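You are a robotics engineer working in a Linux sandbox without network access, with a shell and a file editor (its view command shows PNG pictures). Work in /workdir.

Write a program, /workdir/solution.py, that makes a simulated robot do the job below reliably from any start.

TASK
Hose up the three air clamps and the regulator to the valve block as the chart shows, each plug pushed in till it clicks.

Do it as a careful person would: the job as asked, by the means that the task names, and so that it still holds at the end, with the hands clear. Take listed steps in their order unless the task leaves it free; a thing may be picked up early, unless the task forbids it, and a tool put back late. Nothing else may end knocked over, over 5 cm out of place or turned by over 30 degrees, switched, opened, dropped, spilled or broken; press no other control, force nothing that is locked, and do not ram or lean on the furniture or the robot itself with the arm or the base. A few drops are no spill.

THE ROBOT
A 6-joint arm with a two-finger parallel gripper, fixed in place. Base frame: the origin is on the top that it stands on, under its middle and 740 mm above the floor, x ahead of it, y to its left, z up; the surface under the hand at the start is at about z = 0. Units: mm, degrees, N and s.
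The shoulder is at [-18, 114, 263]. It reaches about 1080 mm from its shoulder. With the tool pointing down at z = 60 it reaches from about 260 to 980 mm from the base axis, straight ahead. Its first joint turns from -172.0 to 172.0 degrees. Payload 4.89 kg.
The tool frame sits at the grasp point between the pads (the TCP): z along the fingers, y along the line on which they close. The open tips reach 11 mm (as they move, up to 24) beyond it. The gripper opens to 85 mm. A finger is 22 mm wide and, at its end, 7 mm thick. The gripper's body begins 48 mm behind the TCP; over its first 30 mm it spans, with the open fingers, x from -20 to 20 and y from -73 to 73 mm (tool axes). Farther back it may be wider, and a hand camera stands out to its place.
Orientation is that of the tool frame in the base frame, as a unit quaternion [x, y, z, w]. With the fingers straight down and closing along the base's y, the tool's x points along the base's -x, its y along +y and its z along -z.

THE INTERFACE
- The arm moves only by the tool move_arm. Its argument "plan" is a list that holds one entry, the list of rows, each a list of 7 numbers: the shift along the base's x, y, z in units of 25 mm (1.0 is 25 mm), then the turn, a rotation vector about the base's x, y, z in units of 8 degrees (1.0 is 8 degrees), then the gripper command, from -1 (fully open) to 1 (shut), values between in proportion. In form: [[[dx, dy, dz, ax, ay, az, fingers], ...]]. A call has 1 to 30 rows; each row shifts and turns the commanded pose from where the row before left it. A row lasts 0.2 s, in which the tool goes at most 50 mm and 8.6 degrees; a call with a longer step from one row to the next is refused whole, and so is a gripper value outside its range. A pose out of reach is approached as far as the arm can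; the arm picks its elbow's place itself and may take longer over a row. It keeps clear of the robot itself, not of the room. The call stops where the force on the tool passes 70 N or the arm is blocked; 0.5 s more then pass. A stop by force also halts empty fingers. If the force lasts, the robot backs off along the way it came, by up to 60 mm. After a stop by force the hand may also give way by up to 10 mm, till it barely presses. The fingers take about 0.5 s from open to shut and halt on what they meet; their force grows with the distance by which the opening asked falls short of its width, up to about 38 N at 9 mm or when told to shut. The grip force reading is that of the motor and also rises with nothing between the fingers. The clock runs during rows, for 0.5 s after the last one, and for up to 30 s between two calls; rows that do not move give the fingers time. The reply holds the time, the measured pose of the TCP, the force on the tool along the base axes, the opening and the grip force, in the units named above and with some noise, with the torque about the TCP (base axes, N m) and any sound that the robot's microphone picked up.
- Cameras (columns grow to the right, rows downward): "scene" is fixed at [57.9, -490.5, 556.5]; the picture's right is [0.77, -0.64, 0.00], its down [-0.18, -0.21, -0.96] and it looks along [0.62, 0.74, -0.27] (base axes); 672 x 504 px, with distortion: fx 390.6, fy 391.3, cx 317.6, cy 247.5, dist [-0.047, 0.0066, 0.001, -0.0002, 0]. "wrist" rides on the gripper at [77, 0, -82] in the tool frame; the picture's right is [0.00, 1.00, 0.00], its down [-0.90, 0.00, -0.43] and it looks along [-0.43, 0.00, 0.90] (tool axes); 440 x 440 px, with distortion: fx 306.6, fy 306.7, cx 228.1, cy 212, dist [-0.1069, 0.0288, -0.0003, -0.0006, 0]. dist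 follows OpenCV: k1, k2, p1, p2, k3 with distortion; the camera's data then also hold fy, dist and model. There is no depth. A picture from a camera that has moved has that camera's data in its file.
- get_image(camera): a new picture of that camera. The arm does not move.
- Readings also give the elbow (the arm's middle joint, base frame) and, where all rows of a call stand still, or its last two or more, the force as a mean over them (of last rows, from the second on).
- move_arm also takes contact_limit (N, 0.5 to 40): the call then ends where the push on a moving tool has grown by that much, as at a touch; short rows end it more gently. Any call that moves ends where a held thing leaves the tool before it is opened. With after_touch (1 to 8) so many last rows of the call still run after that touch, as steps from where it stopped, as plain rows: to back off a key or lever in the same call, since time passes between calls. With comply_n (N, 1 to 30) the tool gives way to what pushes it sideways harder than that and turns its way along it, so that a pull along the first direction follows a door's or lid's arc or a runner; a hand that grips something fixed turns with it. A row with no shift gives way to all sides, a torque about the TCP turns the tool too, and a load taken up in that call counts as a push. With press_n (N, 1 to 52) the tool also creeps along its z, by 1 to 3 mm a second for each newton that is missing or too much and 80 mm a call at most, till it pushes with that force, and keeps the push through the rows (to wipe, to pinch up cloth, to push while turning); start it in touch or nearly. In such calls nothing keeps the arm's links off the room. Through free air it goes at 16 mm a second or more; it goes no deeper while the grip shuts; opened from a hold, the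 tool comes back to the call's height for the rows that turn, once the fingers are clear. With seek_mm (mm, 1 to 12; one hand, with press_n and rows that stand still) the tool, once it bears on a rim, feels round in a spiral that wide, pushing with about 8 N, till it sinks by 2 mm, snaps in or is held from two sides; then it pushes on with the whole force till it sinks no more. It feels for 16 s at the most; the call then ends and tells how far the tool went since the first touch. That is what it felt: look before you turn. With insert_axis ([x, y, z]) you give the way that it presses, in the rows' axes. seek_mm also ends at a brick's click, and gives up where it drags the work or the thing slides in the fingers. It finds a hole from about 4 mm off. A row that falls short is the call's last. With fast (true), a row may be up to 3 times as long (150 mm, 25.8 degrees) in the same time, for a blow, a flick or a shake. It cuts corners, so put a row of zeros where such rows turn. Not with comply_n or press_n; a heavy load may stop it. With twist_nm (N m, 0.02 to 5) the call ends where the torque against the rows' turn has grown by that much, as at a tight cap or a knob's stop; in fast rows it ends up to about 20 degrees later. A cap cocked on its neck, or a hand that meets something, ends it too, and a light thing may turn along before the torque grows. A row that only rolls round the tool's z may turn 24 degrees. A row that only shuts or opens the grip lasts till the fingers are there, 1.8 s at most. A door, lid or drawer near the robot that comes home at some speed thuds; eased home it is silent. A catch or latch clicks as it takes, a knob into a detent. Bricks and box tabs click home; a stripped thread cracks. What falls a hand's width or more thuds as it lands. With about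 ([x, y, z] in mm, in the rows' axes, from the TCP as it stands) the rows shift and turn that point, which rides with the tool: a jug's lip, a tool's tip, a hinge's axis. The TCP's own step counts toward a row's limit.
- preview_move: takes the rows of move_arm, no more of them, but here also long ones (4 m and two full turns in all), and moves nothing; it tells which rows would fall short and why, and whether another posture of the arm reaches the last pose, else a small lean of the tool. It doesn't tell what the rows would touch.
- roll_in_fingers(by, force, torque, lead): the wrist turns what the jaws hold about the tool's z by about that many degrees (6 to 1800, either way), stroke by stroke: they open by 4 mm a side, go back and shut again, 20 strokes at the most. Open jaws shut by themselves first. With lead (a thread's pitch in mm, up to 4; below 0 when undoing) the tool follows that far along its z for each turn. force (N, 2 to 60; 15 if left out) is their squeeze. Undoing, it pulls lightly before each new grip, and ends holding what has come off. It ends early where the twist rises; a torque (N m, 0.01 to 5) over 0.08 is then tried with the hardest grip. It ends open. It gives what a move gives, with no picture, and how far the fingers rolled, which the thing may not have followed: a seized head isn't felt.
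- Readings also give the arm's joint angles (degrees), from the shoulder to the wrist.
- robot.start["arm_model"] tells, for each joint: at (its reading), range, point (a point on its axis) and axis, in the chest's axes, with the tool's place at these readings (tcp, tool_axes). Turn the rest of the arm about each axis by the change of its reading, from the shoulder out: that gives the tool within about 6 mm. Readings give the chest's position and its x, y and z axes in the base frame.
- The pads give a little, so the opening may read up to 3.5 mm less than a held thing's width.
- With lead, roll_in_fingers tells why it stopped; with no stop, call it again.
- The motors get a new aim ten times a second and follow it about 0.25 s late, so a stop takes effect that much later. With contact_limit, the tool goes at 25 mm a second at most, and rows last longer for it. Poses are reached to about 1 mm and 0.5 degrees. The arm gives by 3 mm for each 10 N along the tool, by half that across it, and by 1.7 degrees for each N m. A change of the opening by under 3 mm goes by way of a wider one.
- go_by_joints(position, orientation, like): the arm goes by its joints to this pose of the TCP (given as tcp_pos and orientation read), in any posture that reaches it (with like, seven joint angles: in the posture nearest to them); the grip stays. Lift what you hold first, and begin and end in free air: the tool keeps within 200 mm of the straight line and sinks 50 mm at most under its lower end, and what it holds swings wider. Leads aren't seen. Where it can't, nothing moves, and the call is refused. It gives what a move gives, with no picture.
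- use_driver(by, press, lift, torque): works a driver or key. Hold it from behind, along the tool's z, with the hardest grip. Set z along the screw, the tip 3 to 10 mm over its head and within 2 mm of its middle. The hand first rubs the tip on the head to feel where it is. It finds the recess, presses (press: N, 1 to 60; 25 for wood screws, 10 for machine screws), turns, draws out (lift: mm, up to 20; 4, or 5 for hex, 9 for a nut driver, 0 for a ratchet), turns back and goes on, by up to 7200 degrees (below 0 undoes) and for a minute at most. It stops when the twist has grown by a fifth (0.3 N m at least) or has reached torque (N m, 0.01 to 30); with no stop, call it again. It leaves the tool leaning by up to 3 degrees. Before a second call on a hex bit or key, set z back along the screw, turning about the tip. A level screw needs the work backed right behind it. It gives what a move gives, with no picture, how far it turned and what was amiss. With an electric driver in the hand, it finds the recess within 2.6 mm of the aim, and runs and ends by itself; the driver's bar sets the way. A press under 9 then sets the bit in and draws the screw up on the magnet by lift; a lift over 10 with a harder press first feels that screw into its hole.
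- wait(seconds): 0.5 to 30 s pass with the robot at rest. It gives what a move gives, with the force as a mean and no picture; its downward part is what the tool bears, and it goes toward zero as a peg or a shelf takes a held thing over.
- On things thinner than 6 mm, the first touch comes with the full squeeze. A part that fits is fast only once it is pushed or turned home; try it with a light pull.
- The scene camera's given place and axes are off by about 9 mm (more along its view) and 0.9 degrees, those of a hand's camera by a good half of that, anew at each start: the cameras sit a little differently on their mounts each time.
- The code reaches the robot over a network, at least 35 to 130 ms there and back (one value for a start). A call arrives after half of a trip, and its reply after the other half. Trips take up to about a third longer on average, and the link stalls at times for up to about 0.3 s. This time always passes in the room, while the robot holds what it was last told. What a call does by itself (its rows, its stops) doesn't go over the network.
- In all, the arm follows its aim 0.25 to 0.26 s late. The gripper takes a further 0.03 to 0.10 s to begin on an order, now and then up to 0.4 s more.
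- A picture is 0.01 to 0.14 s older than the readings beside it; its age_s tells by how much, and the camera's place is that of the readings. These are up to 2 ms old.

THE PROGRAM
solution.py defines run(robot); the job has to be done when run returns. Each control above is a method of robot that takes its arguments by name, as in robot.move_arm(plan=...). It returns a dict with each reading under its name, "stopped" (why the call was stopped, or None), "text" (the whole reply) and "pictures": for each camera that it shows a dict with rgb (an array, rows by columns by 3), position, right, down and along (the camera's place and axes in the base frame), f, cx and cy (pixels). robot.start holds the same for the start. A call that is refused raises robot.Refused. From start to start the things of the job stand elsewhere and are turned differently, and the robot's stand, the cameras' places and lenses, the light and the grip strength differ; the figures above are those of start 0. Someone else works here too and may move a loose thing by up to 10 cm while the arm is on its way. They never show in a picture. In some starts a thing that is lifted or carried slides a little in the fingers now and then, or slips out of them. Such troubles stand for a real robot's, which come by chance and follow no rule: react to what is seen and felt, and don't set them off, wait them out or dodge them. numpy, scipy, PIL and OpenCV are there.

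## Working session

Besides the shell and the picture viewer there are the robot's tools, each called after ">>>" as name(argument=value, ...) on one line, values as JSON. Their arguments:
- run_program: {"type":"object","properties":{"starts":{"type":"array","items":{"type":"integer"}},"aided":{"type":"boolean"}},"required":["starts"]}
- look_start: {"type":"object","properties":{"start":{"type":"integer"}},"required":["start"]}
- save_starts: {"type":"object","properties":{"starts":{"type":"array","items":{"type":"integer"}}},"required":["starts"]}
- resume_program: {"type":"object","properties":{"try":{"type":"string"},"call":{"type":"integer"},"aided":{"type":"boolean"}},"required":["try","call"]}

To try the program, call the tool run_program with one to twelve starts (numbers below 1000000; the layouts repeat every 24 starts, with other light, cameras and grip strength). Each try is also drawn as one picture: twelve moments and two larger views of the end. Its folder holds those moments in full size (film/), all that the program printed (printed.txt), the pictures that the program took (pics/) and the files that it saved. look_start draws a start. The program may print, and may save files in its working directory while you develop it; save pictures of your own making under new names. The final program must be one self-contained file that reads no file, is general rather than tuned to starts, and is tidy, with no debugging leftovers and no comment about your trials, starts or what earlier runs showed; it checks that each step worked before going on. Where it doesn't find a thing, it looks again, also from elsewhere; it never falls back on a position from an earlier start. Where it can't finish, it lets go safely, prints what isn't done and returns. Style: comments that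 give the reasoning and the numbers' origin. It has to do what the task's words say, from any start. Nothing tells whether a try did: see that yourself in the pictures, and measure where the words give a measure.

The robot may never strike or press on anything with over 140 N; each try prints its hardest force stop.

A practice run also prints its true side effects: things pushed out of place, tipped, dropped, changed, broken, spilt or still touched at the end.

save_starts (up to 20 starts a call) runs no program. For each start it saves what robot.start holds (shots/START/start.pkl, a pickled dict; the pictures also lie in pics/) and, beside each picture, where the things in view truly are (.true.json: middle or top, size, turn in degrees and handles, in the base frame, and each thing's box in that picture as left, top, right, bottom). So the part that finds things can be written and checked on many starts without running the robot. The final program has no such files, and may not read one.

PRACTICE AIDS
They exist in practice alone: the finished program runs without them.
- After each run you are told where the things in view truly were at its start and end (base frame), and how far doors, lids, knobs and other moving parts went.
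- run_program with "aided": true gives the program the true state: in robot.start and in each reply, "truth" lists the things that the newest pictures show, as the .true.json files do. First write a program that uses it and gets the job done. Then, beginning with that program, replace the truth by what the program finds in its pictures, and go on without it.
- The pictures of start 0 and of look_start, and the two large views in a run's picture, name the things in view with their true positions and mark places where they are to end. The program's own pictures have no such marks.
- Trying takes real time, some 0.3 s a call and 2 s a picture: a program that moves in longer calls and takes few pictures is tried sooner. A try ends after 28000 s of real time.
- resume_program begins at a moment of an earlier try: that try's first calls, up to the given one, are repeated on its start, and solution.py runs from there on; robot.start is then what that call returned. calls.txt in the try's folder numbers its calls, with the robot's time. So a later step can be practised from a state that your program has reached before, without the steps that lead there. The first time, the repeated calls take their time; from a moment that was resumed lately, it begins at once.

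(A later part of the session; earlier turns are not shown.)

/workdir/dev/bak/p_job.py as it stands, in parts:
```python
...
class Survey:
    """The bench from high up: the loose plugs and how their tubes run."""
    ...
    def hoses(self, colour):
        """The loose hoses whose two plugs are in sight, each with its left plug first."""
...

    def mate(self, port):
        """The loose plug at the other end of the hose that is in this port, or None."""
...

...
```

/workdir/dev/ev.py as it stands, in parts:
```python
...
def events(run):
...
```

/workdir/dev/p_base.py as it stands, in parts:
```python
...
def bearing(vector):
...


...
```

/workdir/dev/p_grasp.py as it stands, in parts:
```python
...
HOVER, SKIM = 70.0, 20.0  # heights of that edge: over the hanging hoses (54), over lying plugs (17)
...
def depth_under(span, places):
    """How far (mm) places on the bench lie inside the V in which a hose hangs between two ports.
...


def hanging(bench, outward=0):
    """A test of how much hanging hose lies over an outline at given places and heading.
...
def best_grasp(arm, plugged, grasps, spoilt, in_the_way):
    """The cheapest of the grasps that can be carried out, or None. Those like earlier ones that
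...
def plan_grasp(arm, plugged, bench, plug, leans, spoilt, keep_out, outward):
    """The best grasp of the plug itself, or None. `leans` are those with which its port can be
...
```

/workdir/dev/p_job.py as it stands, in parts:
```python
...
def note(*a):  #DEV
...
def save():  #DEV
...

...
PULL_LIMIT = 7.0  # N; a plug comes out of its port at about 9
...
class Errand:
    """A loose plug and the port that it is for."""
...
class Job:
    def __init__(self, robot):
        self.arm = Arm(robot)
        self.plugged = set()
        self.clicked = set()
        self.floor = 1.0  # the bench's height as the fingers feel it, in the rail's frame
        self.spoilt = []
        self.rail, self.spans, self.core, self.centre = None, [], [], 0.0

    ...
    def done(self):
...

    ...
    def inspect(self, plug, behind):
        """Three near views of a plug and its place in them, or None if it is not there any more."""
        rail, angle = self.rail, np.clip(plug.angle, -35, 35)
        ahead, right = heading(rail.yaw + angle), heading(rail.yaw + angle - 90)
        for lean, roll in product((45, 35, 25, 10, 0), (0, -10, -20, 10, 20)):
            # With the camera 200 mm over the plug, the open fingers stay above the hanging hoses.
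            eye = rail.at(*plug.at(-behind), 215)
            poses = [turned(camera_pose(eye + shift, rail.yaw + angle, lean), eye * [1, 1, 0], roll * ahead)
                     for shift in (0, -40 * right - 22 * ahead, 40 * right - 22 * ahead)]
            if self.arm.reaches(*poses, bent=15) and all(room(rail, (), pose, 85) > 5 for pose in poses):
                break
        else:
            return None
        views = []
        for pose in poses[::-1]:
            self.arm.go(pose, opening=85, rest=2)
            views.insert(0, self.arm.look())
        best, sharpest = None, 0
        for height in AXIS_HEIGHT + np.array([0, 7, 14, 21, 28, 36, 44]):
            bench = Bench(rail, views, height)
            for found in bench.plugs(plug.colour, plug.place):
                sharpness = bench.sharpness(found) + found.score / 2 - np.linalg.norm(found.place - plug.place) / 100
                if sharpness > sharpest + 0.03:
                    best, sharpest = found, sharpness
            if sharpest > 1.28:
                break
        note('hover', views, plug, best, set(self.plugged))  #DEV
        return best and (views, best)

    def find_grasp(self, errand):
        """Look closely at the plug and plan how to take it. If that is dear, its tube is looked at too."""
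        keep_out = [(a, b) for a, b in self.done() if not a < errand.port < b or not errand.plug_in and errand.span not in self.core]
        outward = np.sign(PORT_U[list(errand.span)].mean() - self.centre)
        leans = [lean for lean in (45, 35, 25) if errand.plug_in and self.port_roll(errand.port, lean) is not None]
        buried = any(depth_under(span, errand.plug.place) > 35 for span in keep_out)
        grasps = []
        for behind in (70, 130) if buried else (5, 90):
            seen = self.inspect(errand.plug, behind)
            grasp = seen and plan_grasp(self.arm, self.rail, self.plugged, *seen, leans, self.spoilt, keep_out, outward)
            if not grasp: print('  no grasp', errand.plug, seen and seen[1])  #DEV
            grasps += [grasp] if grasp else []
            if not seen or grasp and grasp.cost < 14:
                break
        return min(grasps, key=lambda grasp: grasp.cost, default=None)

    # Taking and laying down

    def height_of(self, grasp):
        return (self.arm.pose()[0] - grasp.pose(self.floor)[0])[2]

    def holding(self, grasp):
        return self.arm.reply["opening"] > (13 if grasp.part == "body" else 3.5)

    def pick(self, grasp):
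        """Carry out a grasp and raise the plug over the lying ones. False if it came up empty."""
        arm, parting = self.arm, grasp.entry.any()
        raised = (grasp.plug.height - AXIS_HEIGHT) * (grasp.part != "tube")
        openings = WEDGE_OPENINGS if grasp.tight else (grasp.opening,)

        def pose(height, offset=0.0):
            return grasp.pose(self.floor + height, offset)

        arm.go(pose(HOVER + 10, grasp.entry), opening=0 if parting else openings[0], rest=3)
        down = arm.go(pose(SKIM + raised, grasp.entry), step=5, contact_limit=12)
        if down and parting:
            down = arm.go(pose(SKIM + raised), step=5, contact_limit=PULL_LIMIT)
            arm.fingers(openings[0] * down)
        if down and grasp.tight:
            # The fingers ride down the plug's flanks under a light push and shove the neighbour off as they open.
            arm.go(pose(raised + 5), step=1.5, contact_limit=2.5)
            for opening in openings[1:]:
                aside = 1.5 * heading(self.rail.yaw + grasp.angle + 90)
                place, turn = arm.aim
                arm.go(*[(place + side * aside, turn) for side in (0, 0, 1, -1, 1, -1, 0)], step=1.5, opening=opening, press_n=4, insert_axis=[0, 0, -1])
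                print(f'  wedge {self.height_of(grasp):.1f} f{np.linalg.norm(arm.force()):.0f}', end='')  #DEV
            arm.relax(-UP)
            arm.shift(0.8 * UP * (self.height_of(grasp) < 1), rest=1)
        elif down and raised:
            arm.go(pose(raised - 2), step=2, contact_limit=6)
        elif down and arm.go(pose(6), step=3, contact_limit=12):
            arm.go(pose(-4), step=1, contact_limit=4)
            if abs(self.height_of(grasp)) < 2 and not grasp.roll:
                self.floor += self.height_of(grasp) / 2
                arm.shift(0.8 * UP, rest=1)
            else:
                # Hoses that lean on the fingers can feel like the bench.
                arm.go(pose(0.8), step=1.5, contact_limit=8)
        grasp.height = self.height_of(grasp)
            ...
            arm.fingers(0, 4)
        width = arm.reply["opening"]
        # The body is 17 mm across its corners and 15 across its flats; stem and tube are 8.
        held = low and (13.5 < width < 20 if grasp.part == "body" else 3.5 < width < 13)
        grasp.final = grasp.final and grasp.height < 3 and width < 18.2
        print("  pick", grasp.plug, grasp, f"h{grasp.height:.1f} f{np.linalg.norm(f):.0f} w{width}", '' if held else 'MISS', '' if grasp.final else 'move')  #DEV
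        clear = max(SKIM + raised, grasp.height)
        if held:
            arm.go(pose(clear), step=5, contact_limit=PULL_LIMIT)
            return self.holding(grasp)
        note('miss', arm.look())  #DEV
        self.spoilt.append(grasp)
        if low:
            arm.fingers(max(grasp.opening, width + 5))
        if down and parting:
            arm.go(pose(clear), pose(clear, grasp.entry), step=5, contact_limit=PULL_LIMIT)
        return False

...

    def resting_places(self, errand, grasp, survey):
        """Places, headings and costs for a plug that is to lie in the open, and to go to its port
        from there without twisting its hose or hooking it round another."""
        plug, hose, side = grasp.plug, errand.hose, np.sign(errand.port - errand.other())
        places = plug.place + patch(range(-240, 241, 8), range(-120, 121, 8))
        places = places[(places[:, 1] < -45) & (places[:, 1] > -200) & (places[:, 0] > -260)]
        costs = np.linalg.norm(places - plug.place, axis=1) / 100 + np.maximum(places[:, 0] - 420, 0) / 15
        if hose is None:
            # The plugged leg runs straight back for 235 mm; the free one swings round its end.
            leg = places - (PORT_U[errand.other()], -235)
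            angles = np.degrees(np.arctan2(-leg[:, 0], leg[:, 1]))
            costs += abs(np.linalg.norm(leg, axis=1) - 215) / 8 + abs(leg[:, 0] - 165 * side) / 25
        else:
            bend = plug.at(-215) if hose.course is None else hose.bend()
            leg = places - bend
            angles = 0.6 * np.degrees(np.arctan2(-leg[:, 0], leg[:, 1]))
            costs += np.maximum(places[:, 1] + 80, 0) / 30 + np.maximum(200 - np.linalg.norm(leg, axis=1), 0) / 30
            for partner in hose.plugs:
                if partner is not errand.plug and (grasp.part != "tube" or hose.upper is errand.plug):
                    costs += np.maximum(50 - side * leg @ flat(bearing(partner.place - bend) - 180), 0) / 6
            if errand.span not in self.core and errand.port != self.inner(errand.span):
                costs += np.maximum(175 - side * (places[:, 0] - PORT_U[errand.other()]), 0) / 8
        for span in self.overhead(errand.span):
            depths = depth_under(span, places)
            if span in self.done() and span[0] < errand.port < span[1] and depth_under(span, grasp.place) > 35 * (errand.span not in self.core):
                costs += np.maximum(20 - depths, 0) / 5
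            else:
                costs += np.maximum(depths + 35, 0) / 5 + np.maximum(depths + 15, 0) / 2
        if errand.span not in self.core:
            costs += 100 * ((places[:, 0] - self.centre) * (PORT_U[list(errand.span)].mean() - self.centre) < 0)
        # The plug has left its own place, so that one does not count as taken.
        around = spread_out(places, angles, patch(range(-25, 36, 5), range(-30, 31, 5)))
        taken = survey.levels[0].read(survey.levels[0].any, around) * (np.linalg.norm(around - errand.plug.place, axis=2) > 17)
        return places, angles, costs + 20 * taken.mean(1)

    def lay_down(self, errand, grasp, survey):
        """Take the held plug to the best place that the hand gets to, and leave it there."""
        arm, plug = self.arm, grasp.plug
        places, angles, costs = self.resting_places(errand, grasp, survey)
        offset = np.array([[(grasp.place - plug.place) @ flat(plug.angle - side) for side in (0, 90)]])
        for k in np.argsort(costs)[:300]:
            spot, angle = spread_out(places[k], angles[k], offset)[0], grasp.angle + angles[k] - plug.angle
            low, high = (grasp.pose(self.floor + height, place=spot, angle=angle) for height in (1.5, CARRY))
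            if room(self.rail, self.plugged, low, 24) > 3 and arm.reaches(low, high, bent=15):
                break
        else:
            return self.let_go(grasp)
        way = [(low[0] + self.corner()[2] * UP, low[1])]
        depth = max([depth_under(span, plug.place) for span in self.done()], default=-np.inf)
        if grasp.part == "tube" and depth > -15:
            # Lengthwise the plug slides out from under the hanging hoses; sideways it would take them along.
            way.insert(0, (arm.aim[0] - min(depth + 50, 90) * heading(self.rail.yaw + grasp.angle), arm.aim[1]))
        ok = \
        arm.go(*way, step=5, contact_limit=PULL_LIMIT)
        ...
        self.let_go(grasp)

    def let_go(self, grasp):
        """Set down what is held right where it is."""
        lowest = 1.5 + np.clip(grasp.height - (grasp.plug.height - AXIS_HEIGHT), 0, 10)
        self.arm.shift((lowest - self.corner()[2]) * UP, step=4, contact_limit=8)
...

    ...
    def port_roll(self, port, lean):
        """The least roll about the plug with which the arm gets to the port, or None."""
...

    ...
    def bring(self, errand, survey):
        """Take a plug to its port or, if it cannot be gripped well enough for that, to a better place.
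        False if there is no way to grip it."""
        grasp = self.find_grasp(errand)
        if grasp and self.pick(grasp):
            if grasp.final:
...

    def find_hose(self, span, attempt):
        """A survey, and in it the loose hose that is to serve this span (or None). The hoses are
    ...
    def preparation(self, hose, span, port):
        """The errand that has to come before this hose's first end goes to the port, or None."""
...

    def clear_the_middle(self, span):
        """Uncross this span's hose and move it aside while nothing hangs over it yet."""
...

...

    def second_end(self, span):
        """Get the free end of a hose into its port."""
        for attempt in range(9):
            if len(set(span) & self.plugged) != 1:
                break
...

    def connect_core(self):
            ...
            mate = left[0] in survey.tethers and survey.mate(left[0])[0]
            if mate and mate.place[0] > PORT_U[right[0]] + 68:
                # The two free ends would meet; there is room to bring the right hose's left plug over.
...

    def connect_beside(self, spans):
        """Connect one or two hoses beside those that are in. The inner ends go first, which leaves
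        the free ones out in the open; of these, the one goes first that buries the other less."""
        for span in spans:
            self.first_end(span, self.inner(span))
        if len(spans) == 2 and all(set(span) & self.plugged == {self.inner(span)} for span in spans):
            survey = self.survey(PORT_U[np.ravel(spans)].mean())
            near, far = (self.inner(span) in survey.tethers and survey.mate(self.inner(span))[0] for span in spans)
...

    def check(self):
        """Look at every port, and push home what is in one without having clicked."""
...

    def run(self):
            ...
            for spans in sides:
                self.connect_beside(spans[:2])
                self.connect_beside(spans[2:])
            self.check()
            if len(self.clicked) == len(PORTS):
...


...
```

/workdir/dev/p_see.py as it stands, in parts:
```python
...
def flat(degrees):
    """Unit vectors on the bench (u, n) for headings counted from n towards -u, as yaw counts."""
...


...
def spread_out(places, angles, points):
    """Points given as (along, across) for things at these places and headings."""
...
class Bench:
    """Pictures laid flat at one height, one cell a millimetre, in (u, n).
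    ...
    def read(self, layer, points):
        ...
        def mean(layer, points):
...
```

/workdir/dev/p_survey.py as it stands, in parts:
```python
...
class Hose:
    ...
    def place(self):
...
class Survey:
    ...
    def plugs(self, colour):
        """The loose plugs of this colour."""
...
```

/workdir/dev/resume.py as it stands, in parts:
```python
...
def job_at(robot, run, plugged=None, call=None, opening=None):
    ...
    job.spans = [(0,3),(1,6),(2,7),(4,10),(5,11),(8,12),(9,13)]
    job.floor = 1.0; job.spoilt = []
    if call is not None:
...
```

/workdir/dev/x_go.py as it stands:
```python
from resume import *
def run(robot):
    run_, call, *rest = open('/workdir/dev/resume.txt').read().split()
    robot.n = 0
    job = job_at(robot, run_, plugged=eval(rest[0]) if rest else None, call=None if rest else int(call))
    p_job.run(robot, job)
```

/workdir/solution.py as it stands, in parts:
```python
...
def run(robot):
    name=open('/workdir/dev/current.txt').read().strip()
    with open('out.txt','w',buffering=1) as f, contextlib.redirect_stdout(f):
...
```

View /workdir/dev/m1.png

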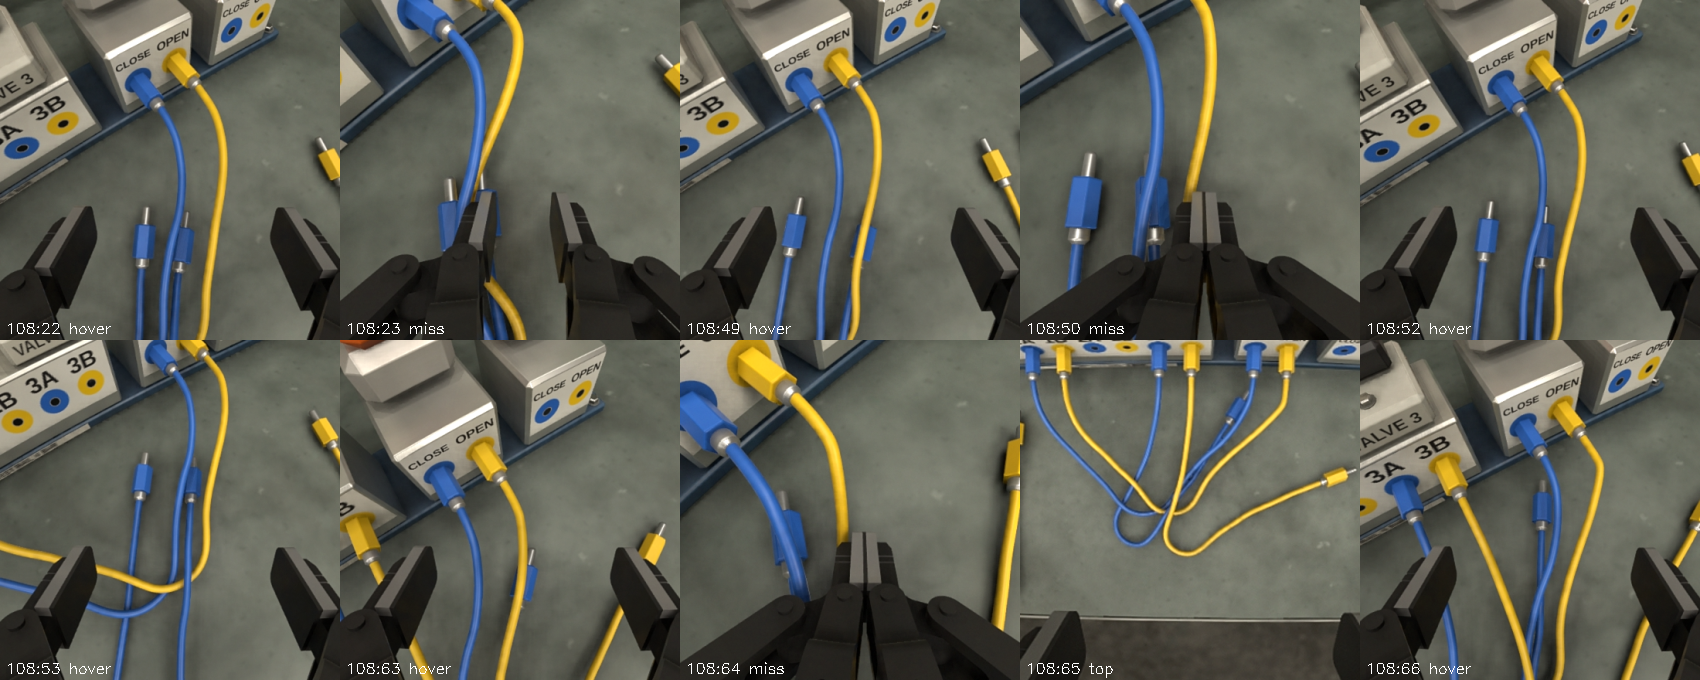

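```bash
cd /workdir/dev; python3 - <<'E'
s=open('p_job.py').read()
def rep(a,b):
    global s
    assert s.count(a)==1,(s.count(a),a); s=s.replace(a,b)
def between(a,b,new):
    global s
    i=s.index(a); j=s.index(b,i); s=s[:i]+new+s[j:]
rep("        self.spoilt = []\n","        self.spoilt = []  # grasps that came to nothing\n        self.balked = []  # plugs for which no grasp was found\n")
between("    def find_grasp(self","    # Taking and laying down",'''    def find_grasp(self, errand, survey):
        """Look closely at the plug and plan how to take it. If that is dear, its tube may serve."""
        arm, plug = self.arm, errand.plug
        keep_out = [(a, b) for a, b in self.done() if not a < errand.port < b or not errand.plug_in and errand.span not in self.core]
        outward = np.sign(PORT_U[list(errand.span)].mean() - self.centre)
        leans = [lean for lean in (45, 35, 25) if errand.plug_in and self.port_roll(errand.port, lean) is not None]
        balks = sum(np.linalg.norm(other.place - plug.place) < 20 for other in self.balked)
        seen = self.inspect(plug, (5, 50, -30)[balks % 3])
        grasp = seen and plan_grasp(arm, self.plugged, *seen, leans, self.spoilt, keep_out, outward)
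        # A plug that is not in the near views may have been moved, so the survey is only trusted the second time.
        if (seen or balks) and not (grasp and grasp.cost < 11):
            pinches = [replace(each, cost=each.cost + max([0] + [depth_under(span, each.place) / 3 for span in keep_out])) for each in survey.pinches(plug)]
            pinch = best_grasp(arm, self.plugged, pinches, self.spoilt, hanging(survey.levels[0]))
            print('  options', grasp, pinch)  #DEV
            grasp = min(filter(None, (grasp, pinch)), key=lambda each: each.cost, default=None)
        if not grasp:
            print('  no grasp', plug, seen and seen[1])  #DEV
            self.balked.append(plug)
        return grasp

''')
rep("                    best, sharpest = found, sharpness\n","                    best, sharpest = (bench, found), sharpness\n")
rep("""        note('hover', views, plug, best, set(self.plugged))  #DEV
        return best and (views, best)""","""        note('hover', views, plug, best and best[1], set(self.plugged))  #DEV
        return best""")
rep('''"""Three near views of a plug and its place in them, or None if it is not there any more."""''','''"""The bench round a plug from three near views and the plug on it, or None if it is not there."""''')
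rep("""        arm, parting = self.arm, grasp.entry.any()
        raised = (grasp.plug.height - AXIS_HEIGHT) * (grasp.part != "tube")
""","""        arm, raised, parting = self.arm, grasp.raised, any(grasp.entry != grasp.back)
""")
rep("            down = arm.go(pose(SKIM + raised), step=5, contact_limit=PULL_LIMIT)\n","            down = arm.go(pose(SKIM + raised, grasp.back), step=5, contact_limit=PULL_LIMIT)\n")
rep("""        elif down and raised:
            arm.go(pose(raised - 2), step=2, contact_limit=6)
""","""        elif down and (raised or grasp.back.any()):
            arm.go(pose(max(raised - 2, 0.8)), step=2, contact_limit=8)
""")
rep("            arm.go(pose(clear), step=5, contact_limit=PULL_LIMIT)\n            return self.holding","            arm.go(pose(clear, grasp.back), step=5, contact_limit=PULL_LIMIT)\n            return self.holding")
rep("""        if down and parting:
            arm.go(pose(clear), pose(clear, grasp.entry), step=5, contact_limit=PULL_LIMIT)
        return False""","""        if down and grasp.entry.any():
            arm.go(pose(clear, grasp.back), pose(clear, grasp.entry), step=5, contact_limit=PULL_LIMIT)
        return False""")
# resting places no longer need a grasp
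rep("    def resting_places(self, errand, grasp, survey):","    def resting_places(self, errand, survey, by_tube=False):")
rep("        plug, hose, side = grasp.plug, errand.hose, np.sign(errand.port - errand.other())","        plug, hose, side = errand.plug, errand.hose, np.sign(errand.port - errand.other())")
rep('''                if partner is not errand.plug and (grasp.part != "tube" or hose.upper is errand.plug):
                    costs += np.maximum(50 - side * leg @ flat(bearing(partner.place - bend) - 180), 0) / 6
''','''                if partner is not plug and (not by_tube or hose.upper is plug):
                    apart = side * leg @ flat(bearing(partner.place - bend) - 180)
                    # A U that is spread round a neighbour's plugs sweeps them along later.
                    costs += np.maximum(50 - apart, 0) / 6 + np.maximum(apart - 70, 0) / 10 * (errand.span in self.core)
''')
rep('''            if span in self.done() and span[0] < errand.port < span[1] and depth_under(span, grasp.place) > 35 * (errand.span not in self.core):
''','''            free = span[0] < errand.port < span[1] and errand.span in self.core
            if span in self.done() and depth_under(span, plug.place) > 35 * (not free) and (free or not by_tube):
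''')
rep("np.linalg.norm(around - errand.plug.place, axis=2) > 17","np.linalg.norm(around - plug.place, axis=2) > 17")
between("        places, angles, costs = self.resting_places(errand, grasp, survey)","            low, high = ",'''        by_tube = grasp.part == "tube"
        places, angles, costs = self.resting_places(errand, survey, by_tube)
        # The tube between the fingers and the plug springs straight.
        offset = (grasp.forward, 0) if by_tube else [(grasp.place - plug.place) @ flat(plug.angle - side) for side in (0, 90)]
        for k in np.argsort(costs)[:300]:
            spot, angle = spread_out(places[k], angles[k], np.array([offset]))[0], angles[k] + (grasp.angle - plug.angle) * (not by_tube)
''')
rep('''        if grasp.part == "tube" and depth > -15:''','''        if by_tube and depth > -15:''')
rep('''        lowest = 1.5 + np.clip(grasp.height - (grasp.plug.height - AXIS_HEIGHT), 0, 10)''','''        lowest = 1.5 + np.clip(grasp.height - grasp.raised, 0, 10)''')
rep("grasp = self.find_grasp(errand)","grasp = self.find_grasp(errand, survey)")
between("    def clear_the_middle(self","    def second_end",'''    def worth_while(self, errand, survey):
        """Whether there is a good place to lay the plug; heaping it on others would make things worse."""
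        cost = self.resting_places(errand, survey)[2].min()
        if cost >= 7: print('  not worth', errand.plug, round(cost, 1))  #DEV
        return cost < 7

    def clear_the_middle(self, span):
        """Uncross this span's hose and move it aside while nothing hangs over it yet."""
        inner = self.inner(span)
        for attempt in range(4):
            survey, hose = self.find_hose(span, attempt)
            if hose and len(hose.plugs) == 2:
                plug = hose.plugs[span.index(inner)]
                errand = self.preparation(hose, span, inner)
                if not errand and (hose.upper or any(depth_under(each, plug.place) > 15 for each in self.core)):
                    errand = Errand(plug, span, inner, hose, False)
                if not (errand and self.worth_while(errand, survey) and self.bring(errand, survey)):
                    return
            elif attempt:
                return

    def first_end(self, span, port, either=False):
        """Get one end of a loose hose into this port; with `either`, into the other one if its plug is on top."""
        balks = len(self.balked)
        for attempt in range(12):
            if set(span) & self.plugged or len(self.balked) > balks + 5:
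                break
            survey, hose = self.find_hose(span, attempt)
            if not hose or set(span) & self.plugged:
                continue
            if either and hose.upper:
                port = span[hose.plugs.index(hose.upper)]
            other = sum(span) - port
            if len(hose.plugs) == 1:
                # Moving the plug that is in sight draws the hidden one out.
                if attempt > 1:
                    self.bring(Errand(hose.plugs[0], span, other, hose, False), survey)
                continue
            errands = [Errand(hose.plugs[span.index(each)], span, each, hose, each == port) for each in (port, other)]
            before = self.preparation(hose, span, port) if attempt < 8 else None
            if before:
                errands = [before, replace(errands[before.port == port], plug_in=False)]
            any(self.bring(errand, survey) for errand in errands)
        save()  #DEV

''')
rep("""        for attempt in range(9):
            if len(set(span) & self.plugged) != 1:""","""        balks = len(self.balked)
        for attempt in range(9):
            if len(set(span) & self.plugged) != 1 or len(self.balked) > balks + 3:""")
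between("            if mate and mate.place[0] > PORT_U[right[0]] + 68:","    def check(self)",'''            # Where the two free ends would meet, there is room to bring the right hose's left plug over.
            crowded = mate and mate.place[0] > PORT_U[right[0]] + 68
            self.first_end(right, right[0 if crowded else 1], either=bool(crowded))
        for span in (right, left) if right[0] in self.plugged else (left, right):
            self.second_end(span)

''')
rep("""                self.connect_beside(spans[:2])
                self.connect_beside(spans[2:])
""","""                for span in spans:
                    self.first_end(span, self.inner(span))
                    self.second_end(span)
""")
open('p_job.py','w').write(s)
s=open('resume.py').read(); s=s.replace("job.spoilt = []","job.spoilt = []; job.balked = []"); open('resume.py','w').write(s)
open('x_go.py','w').write('''from resume import *
import re
def run(robot):
    # lines: RUN event-number [spans to do]; the one whose clock fits is taken
    best = []
    for line in open('/workdir/dev/resume.txt').read().strip().splitlines():
        run_, ev, *rest = line.split()
        c, t = map(int, re.search(rf'#{ev} c(\\d+) t(\\d+)', open(f'/workdir/runs/{run_}/out.txt').read()).groups())
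        best.append((abs(t - robot.start['clock']), run_, c, rest))
    _, run_, c, rest = min(best); print('resume', run_, c, _)
    job = job_at(robot, run_, call=c)
    if not rest: return p_job.run(robot, job)
    for span in eval(rest[0]):
        job.first_end(span, job.inner(span)); job.second_end(span)
    job.survey(PORT_U[list(span)].mean())
    print('RESULT', sorted(job.clicked), job.arm.reply['clock'], [s for s in job.arm.sounds if s != 'snap'])
''')
open('resume.txt','w').write('''021_start108 65 [(8,12)]
021_start108 21 [(8,12),(9,13)]
021_start99 45 [(2,7)]
021_start107 31 [(8,12)]
''')
open('current.txt','w').write('x_go')
E
cat > t_smoke.py <<'E'
from ev import *
import types, resume, time
for s,i,span,port in [(96,0,(8,12),8),(96,2,(8,12),8),(108,0,(8,12),8),(108,8,(5,11),5),(108,21,(8,12),8),(99,1,(2,7),7)]:
    l=events(f'021_start{s}'); robot=types.SimpleNamespace(start=dict(l['start']))
    job=resume.job_at(robot,f'021_start{s}',plugged=l['ev'][i][2])
    sv=Survey(job.rail,l['ev'][i][1]); rank=sorted(job.spans,key=lambda e:PORT_U[list(e)].mean()).index(span); lane=np.linspace(-187,421,7)[rank]
    sv.tethers=[port for span in job.spans for port in span if set(span) & job.plugged == {port}]
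    hose=min(sv.hoses(PORT_COLOUR[port]),key=lambda h:abs(h.place()[0]-lane)); e=job.preparation(hose,span,port)
    print(s,i,hose,e and (e.plug,e.port))
    if e:
        for t in (False,True):
            p,a,c=job.resting_places(e,sv,t); k=c.argmin(); print('   ->',p[k].round(),a[k].round(),c[k].round(1))
        h=l['ev'][i+1]
        if h[0]=='hover':
            job.inspect=lambda plug,b:(Bench(job.rail,h[1],h[3].height),h[3]); print('   ',job.find_grasp(e,sv))
E
python3 t_smoke.py; python3 -m pyflakes p_job.py 2>/dev/null | grep -v "may be undefined" | head
```

```text
  crossed [b(250,-136,-1|0.96), b(274,-143,-22|0.97)] 16.0 28.0
96 0 [b(274,-143,-22|0.97), b(250,-136,-1|0.96)]X0 (b(274,-143,-22|0.97), 8)
   -> [ 290. -135.] -11.0 15.4
   -> [ 290. -135.] -11.0 15.4
    [body a4 l10 y0 r0 o25 e[0. 0.] c10.0]
  crossed [b(250,-138,18|0.97), b(292,-136,-13|0.97)] 8.0 20.0
96 2 [b(292,-136,-13|0.97), b(250,-138,18|0.97)]X0 (b(292,-136,-13|0.97), 8)
   -> [ 236. -192.] 9.0 12.2
   -> [ 236. -192.] 9.0 12.2
    [body a-6 l45 y0 r0 o30 e[0. 0.] c4.0]
108 0 [b(294,-78,-37|0.98), b(328,-102,-35|0.96)] None
  crossed [y(287,-80,34|0.99), y(324,-65,7|0.99)] 30.0 18.0
108 8 [y(324,-65,7|0.99), y(287,-80,34|0.99)]X1 (y(287,-80,34|0.99), 11)
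   -> [ 407. -112.] -8.0 3.4
   -> [ 407. -112.] -8.0 3.4
    [body a-6 l45 y0 r0 o30 e[0. 0.] c4.0]
108 21 [b(218,-105,-38|0.98), b(241,-124,-42|0.93)] (b(241,-124,-42|0.93), 12)
   -> [ 361. -116.] -35.0 1.3
   -> [ 361. -116.] -35.0 1.3
  options [body a-6 l45 y0 r0 o28 e[ 22. -23.] c12.5] [tube a-126 l35 y0 r0.0 o26 z22 e[0. 0.] c17.0]
    [body a-6 l45 y0 r0 o28 e[ 22. -23.] c12.5]
  crossed [y(-8,-68,2|0.95), y(13,-72,-18|0.95)] 31.0 13.0
99 1 [y(13,-72,-18|0.95), y(-8,-68,2|0.95)]X1 (y(-8,-68,2|0.95), 7)
   -> [  56. -124.] -17.0 3.6
   -> [  56. -124.] -17.0 3.6
  options [body! a8 l45 y0 r0 o23 e[0. 0.] c11.7] [tube a-66 l35 y0 r0.0 o26 e[0. 0.] c12.5]
    [body! a8 l45 y0 r0 o23 e[0. 0.] c11.7]
```

```bash
cd /workdir/dev; python3 - <<'E'
s=open('p_job.py').read()
i=s.index("    def worth_while"); j=s.index("    def clear_the_middle"); s=s[:i]+s[j:]
a='''                    errand = Errand(plug, span, inner, hose, False)
                if not (errand and self.worth_while(errand, survey) and self.bring(errand, survey)):
                    return
'''
b='''                    errand = Errand(plug, span, inner, hose, False)
                    # This move is only a help, and none if it heaps the plug on others.
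                    if self.resting_places(errand, survey)[2].min() > 7:
                        return
                if not errand or not self.bring(errand, survey):
                    return
'''
assert a in s; s=s.replace(a,b); open('p_job.py','w').write(s)
E
python3 -c "import p_job"
```

```text
(no output)
```

>>> resume_program(try="021_start107", call=339)

```text
start 107: the program ran to its end; ended at 682 s after 76 calls; force stops 0; side effects: none; picture: runs/022_start107/film.png
truly, at the start (base frame, mm): red air hose middle [281.0, -301.0, 9.0]; red hose plug middle [169.0, -236.0, 8.0], turned 50.0 degrees; red hose plug middle [192.0, -211.0, 8.0], turned 54.0 degrees; blue air hose middle [307.0, -291.0, 6.0]; blue hose plug middle [264.0, -175.0, 9.0], turned -153.0 degrees; blue hose plug middle [292.0, -165.0, 8.0], turned -178.0 degrees; yellow air hose middle [442.0, -293.0, 4.0]; yellow hose plug middle [411.0, -167.0, 8.0], turned 4.0 degrees; yellow hose plug middle [458.0, -164.0, 8.0], turned 3.0 degrees; blue air hose middle [529.0, -277.0, 4.0]; blue hose plug middle [546.0, -148.0, 8.0], turned -18.0 degrees; blue hose plug middle [590.0, -164.0, 8.0], turned -18.0 degrees; yellow air hose middle [646.0, -268.0, 4.0]; yellow hose plug middle [645.0, -139.0, 8.0], turned -10.0 degrees; yellow hose plug middle [692.0, -148.0, 8.0], turned -10.0 degrees; blue air hose middle [826.0, -269.0, 14.0]
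truly, at the end (base frame, mm): red air hose middle [281.0, -301.0, 9.0]; red hose plug middle [169.0, -236.0, 8.0], turned 50.0 degrees; red hose plug middle [192.0, -211.0, 8.0], turned 54.0 degrees; blue air hose middle [307.0, -291.0, 6.0]; blue hose plug middle [264.0, -175.0, 9.0], turned -153.0 degrees; blue hose plug middle [292.0, -165.0, 8.0], turned -178.0 degrees; yellow air hose middle [442.0, -293.0, 4.0]; yellow hose plug middle [411.0, -167.0, 8.0], turned 4.0 degrees; yellow hose plug middle [458.0, -164.0, 8.0], turned 3.0 degrees; blue air hose middle [601.0, -178.0, 30.0]; blue hose plug middle [478.0, -69.0, 50.0], turned 1.0 degrees; blue hose plug middle [726.0, -70.0, 50.0], turned -1.0 degrees; yellow air hose middle [630.0, -174.0, 29.0]; yellow hose plug middle [514.0, -69.0, 50.0], turned 1.0 degrees; yellow hose plug middle [762.0, -70.0, 50.0], turned -1.0 degrees; blue air hose middle [723.0, -186.0, 36.0]
RESULT [4, 5, 8, 10, 11, 12] 682.4 []
```

>>> resume_program(try="021_start108", call=577)

```text
start 108: the program ran to its end; ended at 985 s after 12 calls; force stops 0; side effects: none; picture: runs/023_start108/film.png
truly, at the start (base frame, mm): red air hose middle [370.0, 103.0, 4.0]; red hose plug middle [243.0, 131.0, 8.0], turned 67.0 degrees; red hose plug middle [262.0, 174.0, 8.0], turned 67.0 degrees; blue air hose middle [382.0, 285.0, 6.0]; blue hose plug middle [264.0, 241.0, 9.0], turned -64.0 degrees; blue hose plug middle [259.0, 280.0, 8.0], turned -94.0 degrees; yellow air hose middle [366.0, 350.0, 6.0]; yellow hose plug middle [239.0, 342.0, 8.0], turned 83.0 degrees; yellow hose plug middle [240.0, 384.0, 8.0], turned 84.0 degrees; blue air hose middle [337.0, 444.0, 4.0]; blue hose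 plug middle [216.0, 489.0, 8.0], turned 59.0 degrees; blue hose plug middle [241.0, 529.0, 8.0], turned 59.0 degrees; yellow air hose middle [360.0, 690.0, 13.0]; yellow hose plug middle [277.0, 596.0, 9.0], turned -35.0 degrees; yellow hose plug middle [253.0, 624.0, 9.0], turned -62.0 degrees; blue air hose middle [351.0, 629.0, 8.0]
truly, at the end (base frame, mm): red air hose middle [370.0, 103.0, 4.0]; red hose plug middle [243.0, 131.0, 8.0], turned 67.0 degrees; red hose plug middle [262.0, 174.0, 8.0], turned 67.0 degrees; blue air hose middle [382.0, 285.0, 6.0]; blue hose plug middle [264.0, 241.0, 9.0], turned -64.0 degrees; blue hose plug middle [259.0, 280.0, 8.0], turned -94.0 degrees; yellow air hose middle [366.0, 350.0, 6.0]; yellow hose plug middle [239.0, 342.0, 8.0], turned 83.0 degrees; yellow hose plug middle [240.0, 384.0, 8.0], turned 84.0 degrees; blue air hose middle [277.0, 552.0, 28.0]; blue hose plug middle [169.0, 428.0, 50.0], turned 91.0 degrees; blue hose plug middle [169.0, 677.0, 50.0], turned 89.0 degrees; yellow air hose middle [336.0, 684.0, 7.0]; yellow hose plug middle [265.0, 799.0, 8.0], turned -136.0 degrees; yellow hose plug middle [206.0, 718.0, 8.0], turned -117.0 degrees; blue air hose middle [296.0, 667.0, 7.0]
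RESULT [4, 10] 985.2 []
```

```bash
cd /workdir/dev; ls ../runs | tail -3; for d in $(ls -d ../runs/02[23]*); do cat $d/out.txt | cut -c1-260; done
```

```text
021_start99
022_start107
023_start108
resume 021_start107 339 10.200000000000045
#0 c6 t574 survey 290 LOST 9 LOST 13
  mate (b(313,-48,-32|0.94), 19, 19) 80
  pick b(312,-48,-33|0.98) [body a-6 l45 y0 r0 o30 slant e[ 11. -12.] c6.1] h22.7 f4 w0.2 MISS move
#3 c25 t600 survey 230
  mate (b(313,-47,-32|0.93), 18, 18) 80
  pick b(313,-48,-32|0.96) [body a-6 l45 y0 r0 o30 slant e[ 12. -12.] c9.9] h19.9 f4 w0.1 MISS move
#6 c44 t627 survey 350
  mate (b(312,-47,-32|0.95), 20, 20) 80
  options [body a-6 l45 y10 r0 o34 slant e[ -2. -51.] x[ -2. -67.] c11.2] None
  pick b(312,-48,-31|0.96) [body a-6 l45 y10 r0 o34 slant e[ -2. -51.] x[ -2. -67.] c11.2] h0.7 f8 w17.8  
STOP None True [827.  -90.7  67. ] [827. -99.  68.] [-28.1, 60.1, 0.0, 59.3, 94.2, 52.4, 53.1]
  WHITE CLOSE r0 seen [-1.5  4. ] -4 s0.91 f0.3 | [-1.  17.7 -0.3] True
#9 c76 t682 survey 282
RESULT [4, 5, 8, 10, 11, 12] 682.4 []
resume 021_start108 577 4.7000000000000455
#0 c6 t978 survey 290 LOST 8 LOST 9 LOST 11 LOST 5
#1 c12 t985 survey 282
RESULT [4, 10] 985.2 []
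```

```bash
cd /workdir/dev; echo -n p_job > current.txt; python3 -c "import p_job, resume"; grep -n "def worth_while\|only a help\|def connect_beside\|either" p_job.py
```

```text
436:                    # This move is only a help, and none if it heaps the plug on others.
444:    def first_end(self, span, port, either=False):
445:        """Get one end of a loose hose into this port; with `either`, into the other one if its plug is on top."""
453:            if either and hose.upper:
492:            self.first_end(right, right[0 if crowded else 1], either=bool(crowded))
```

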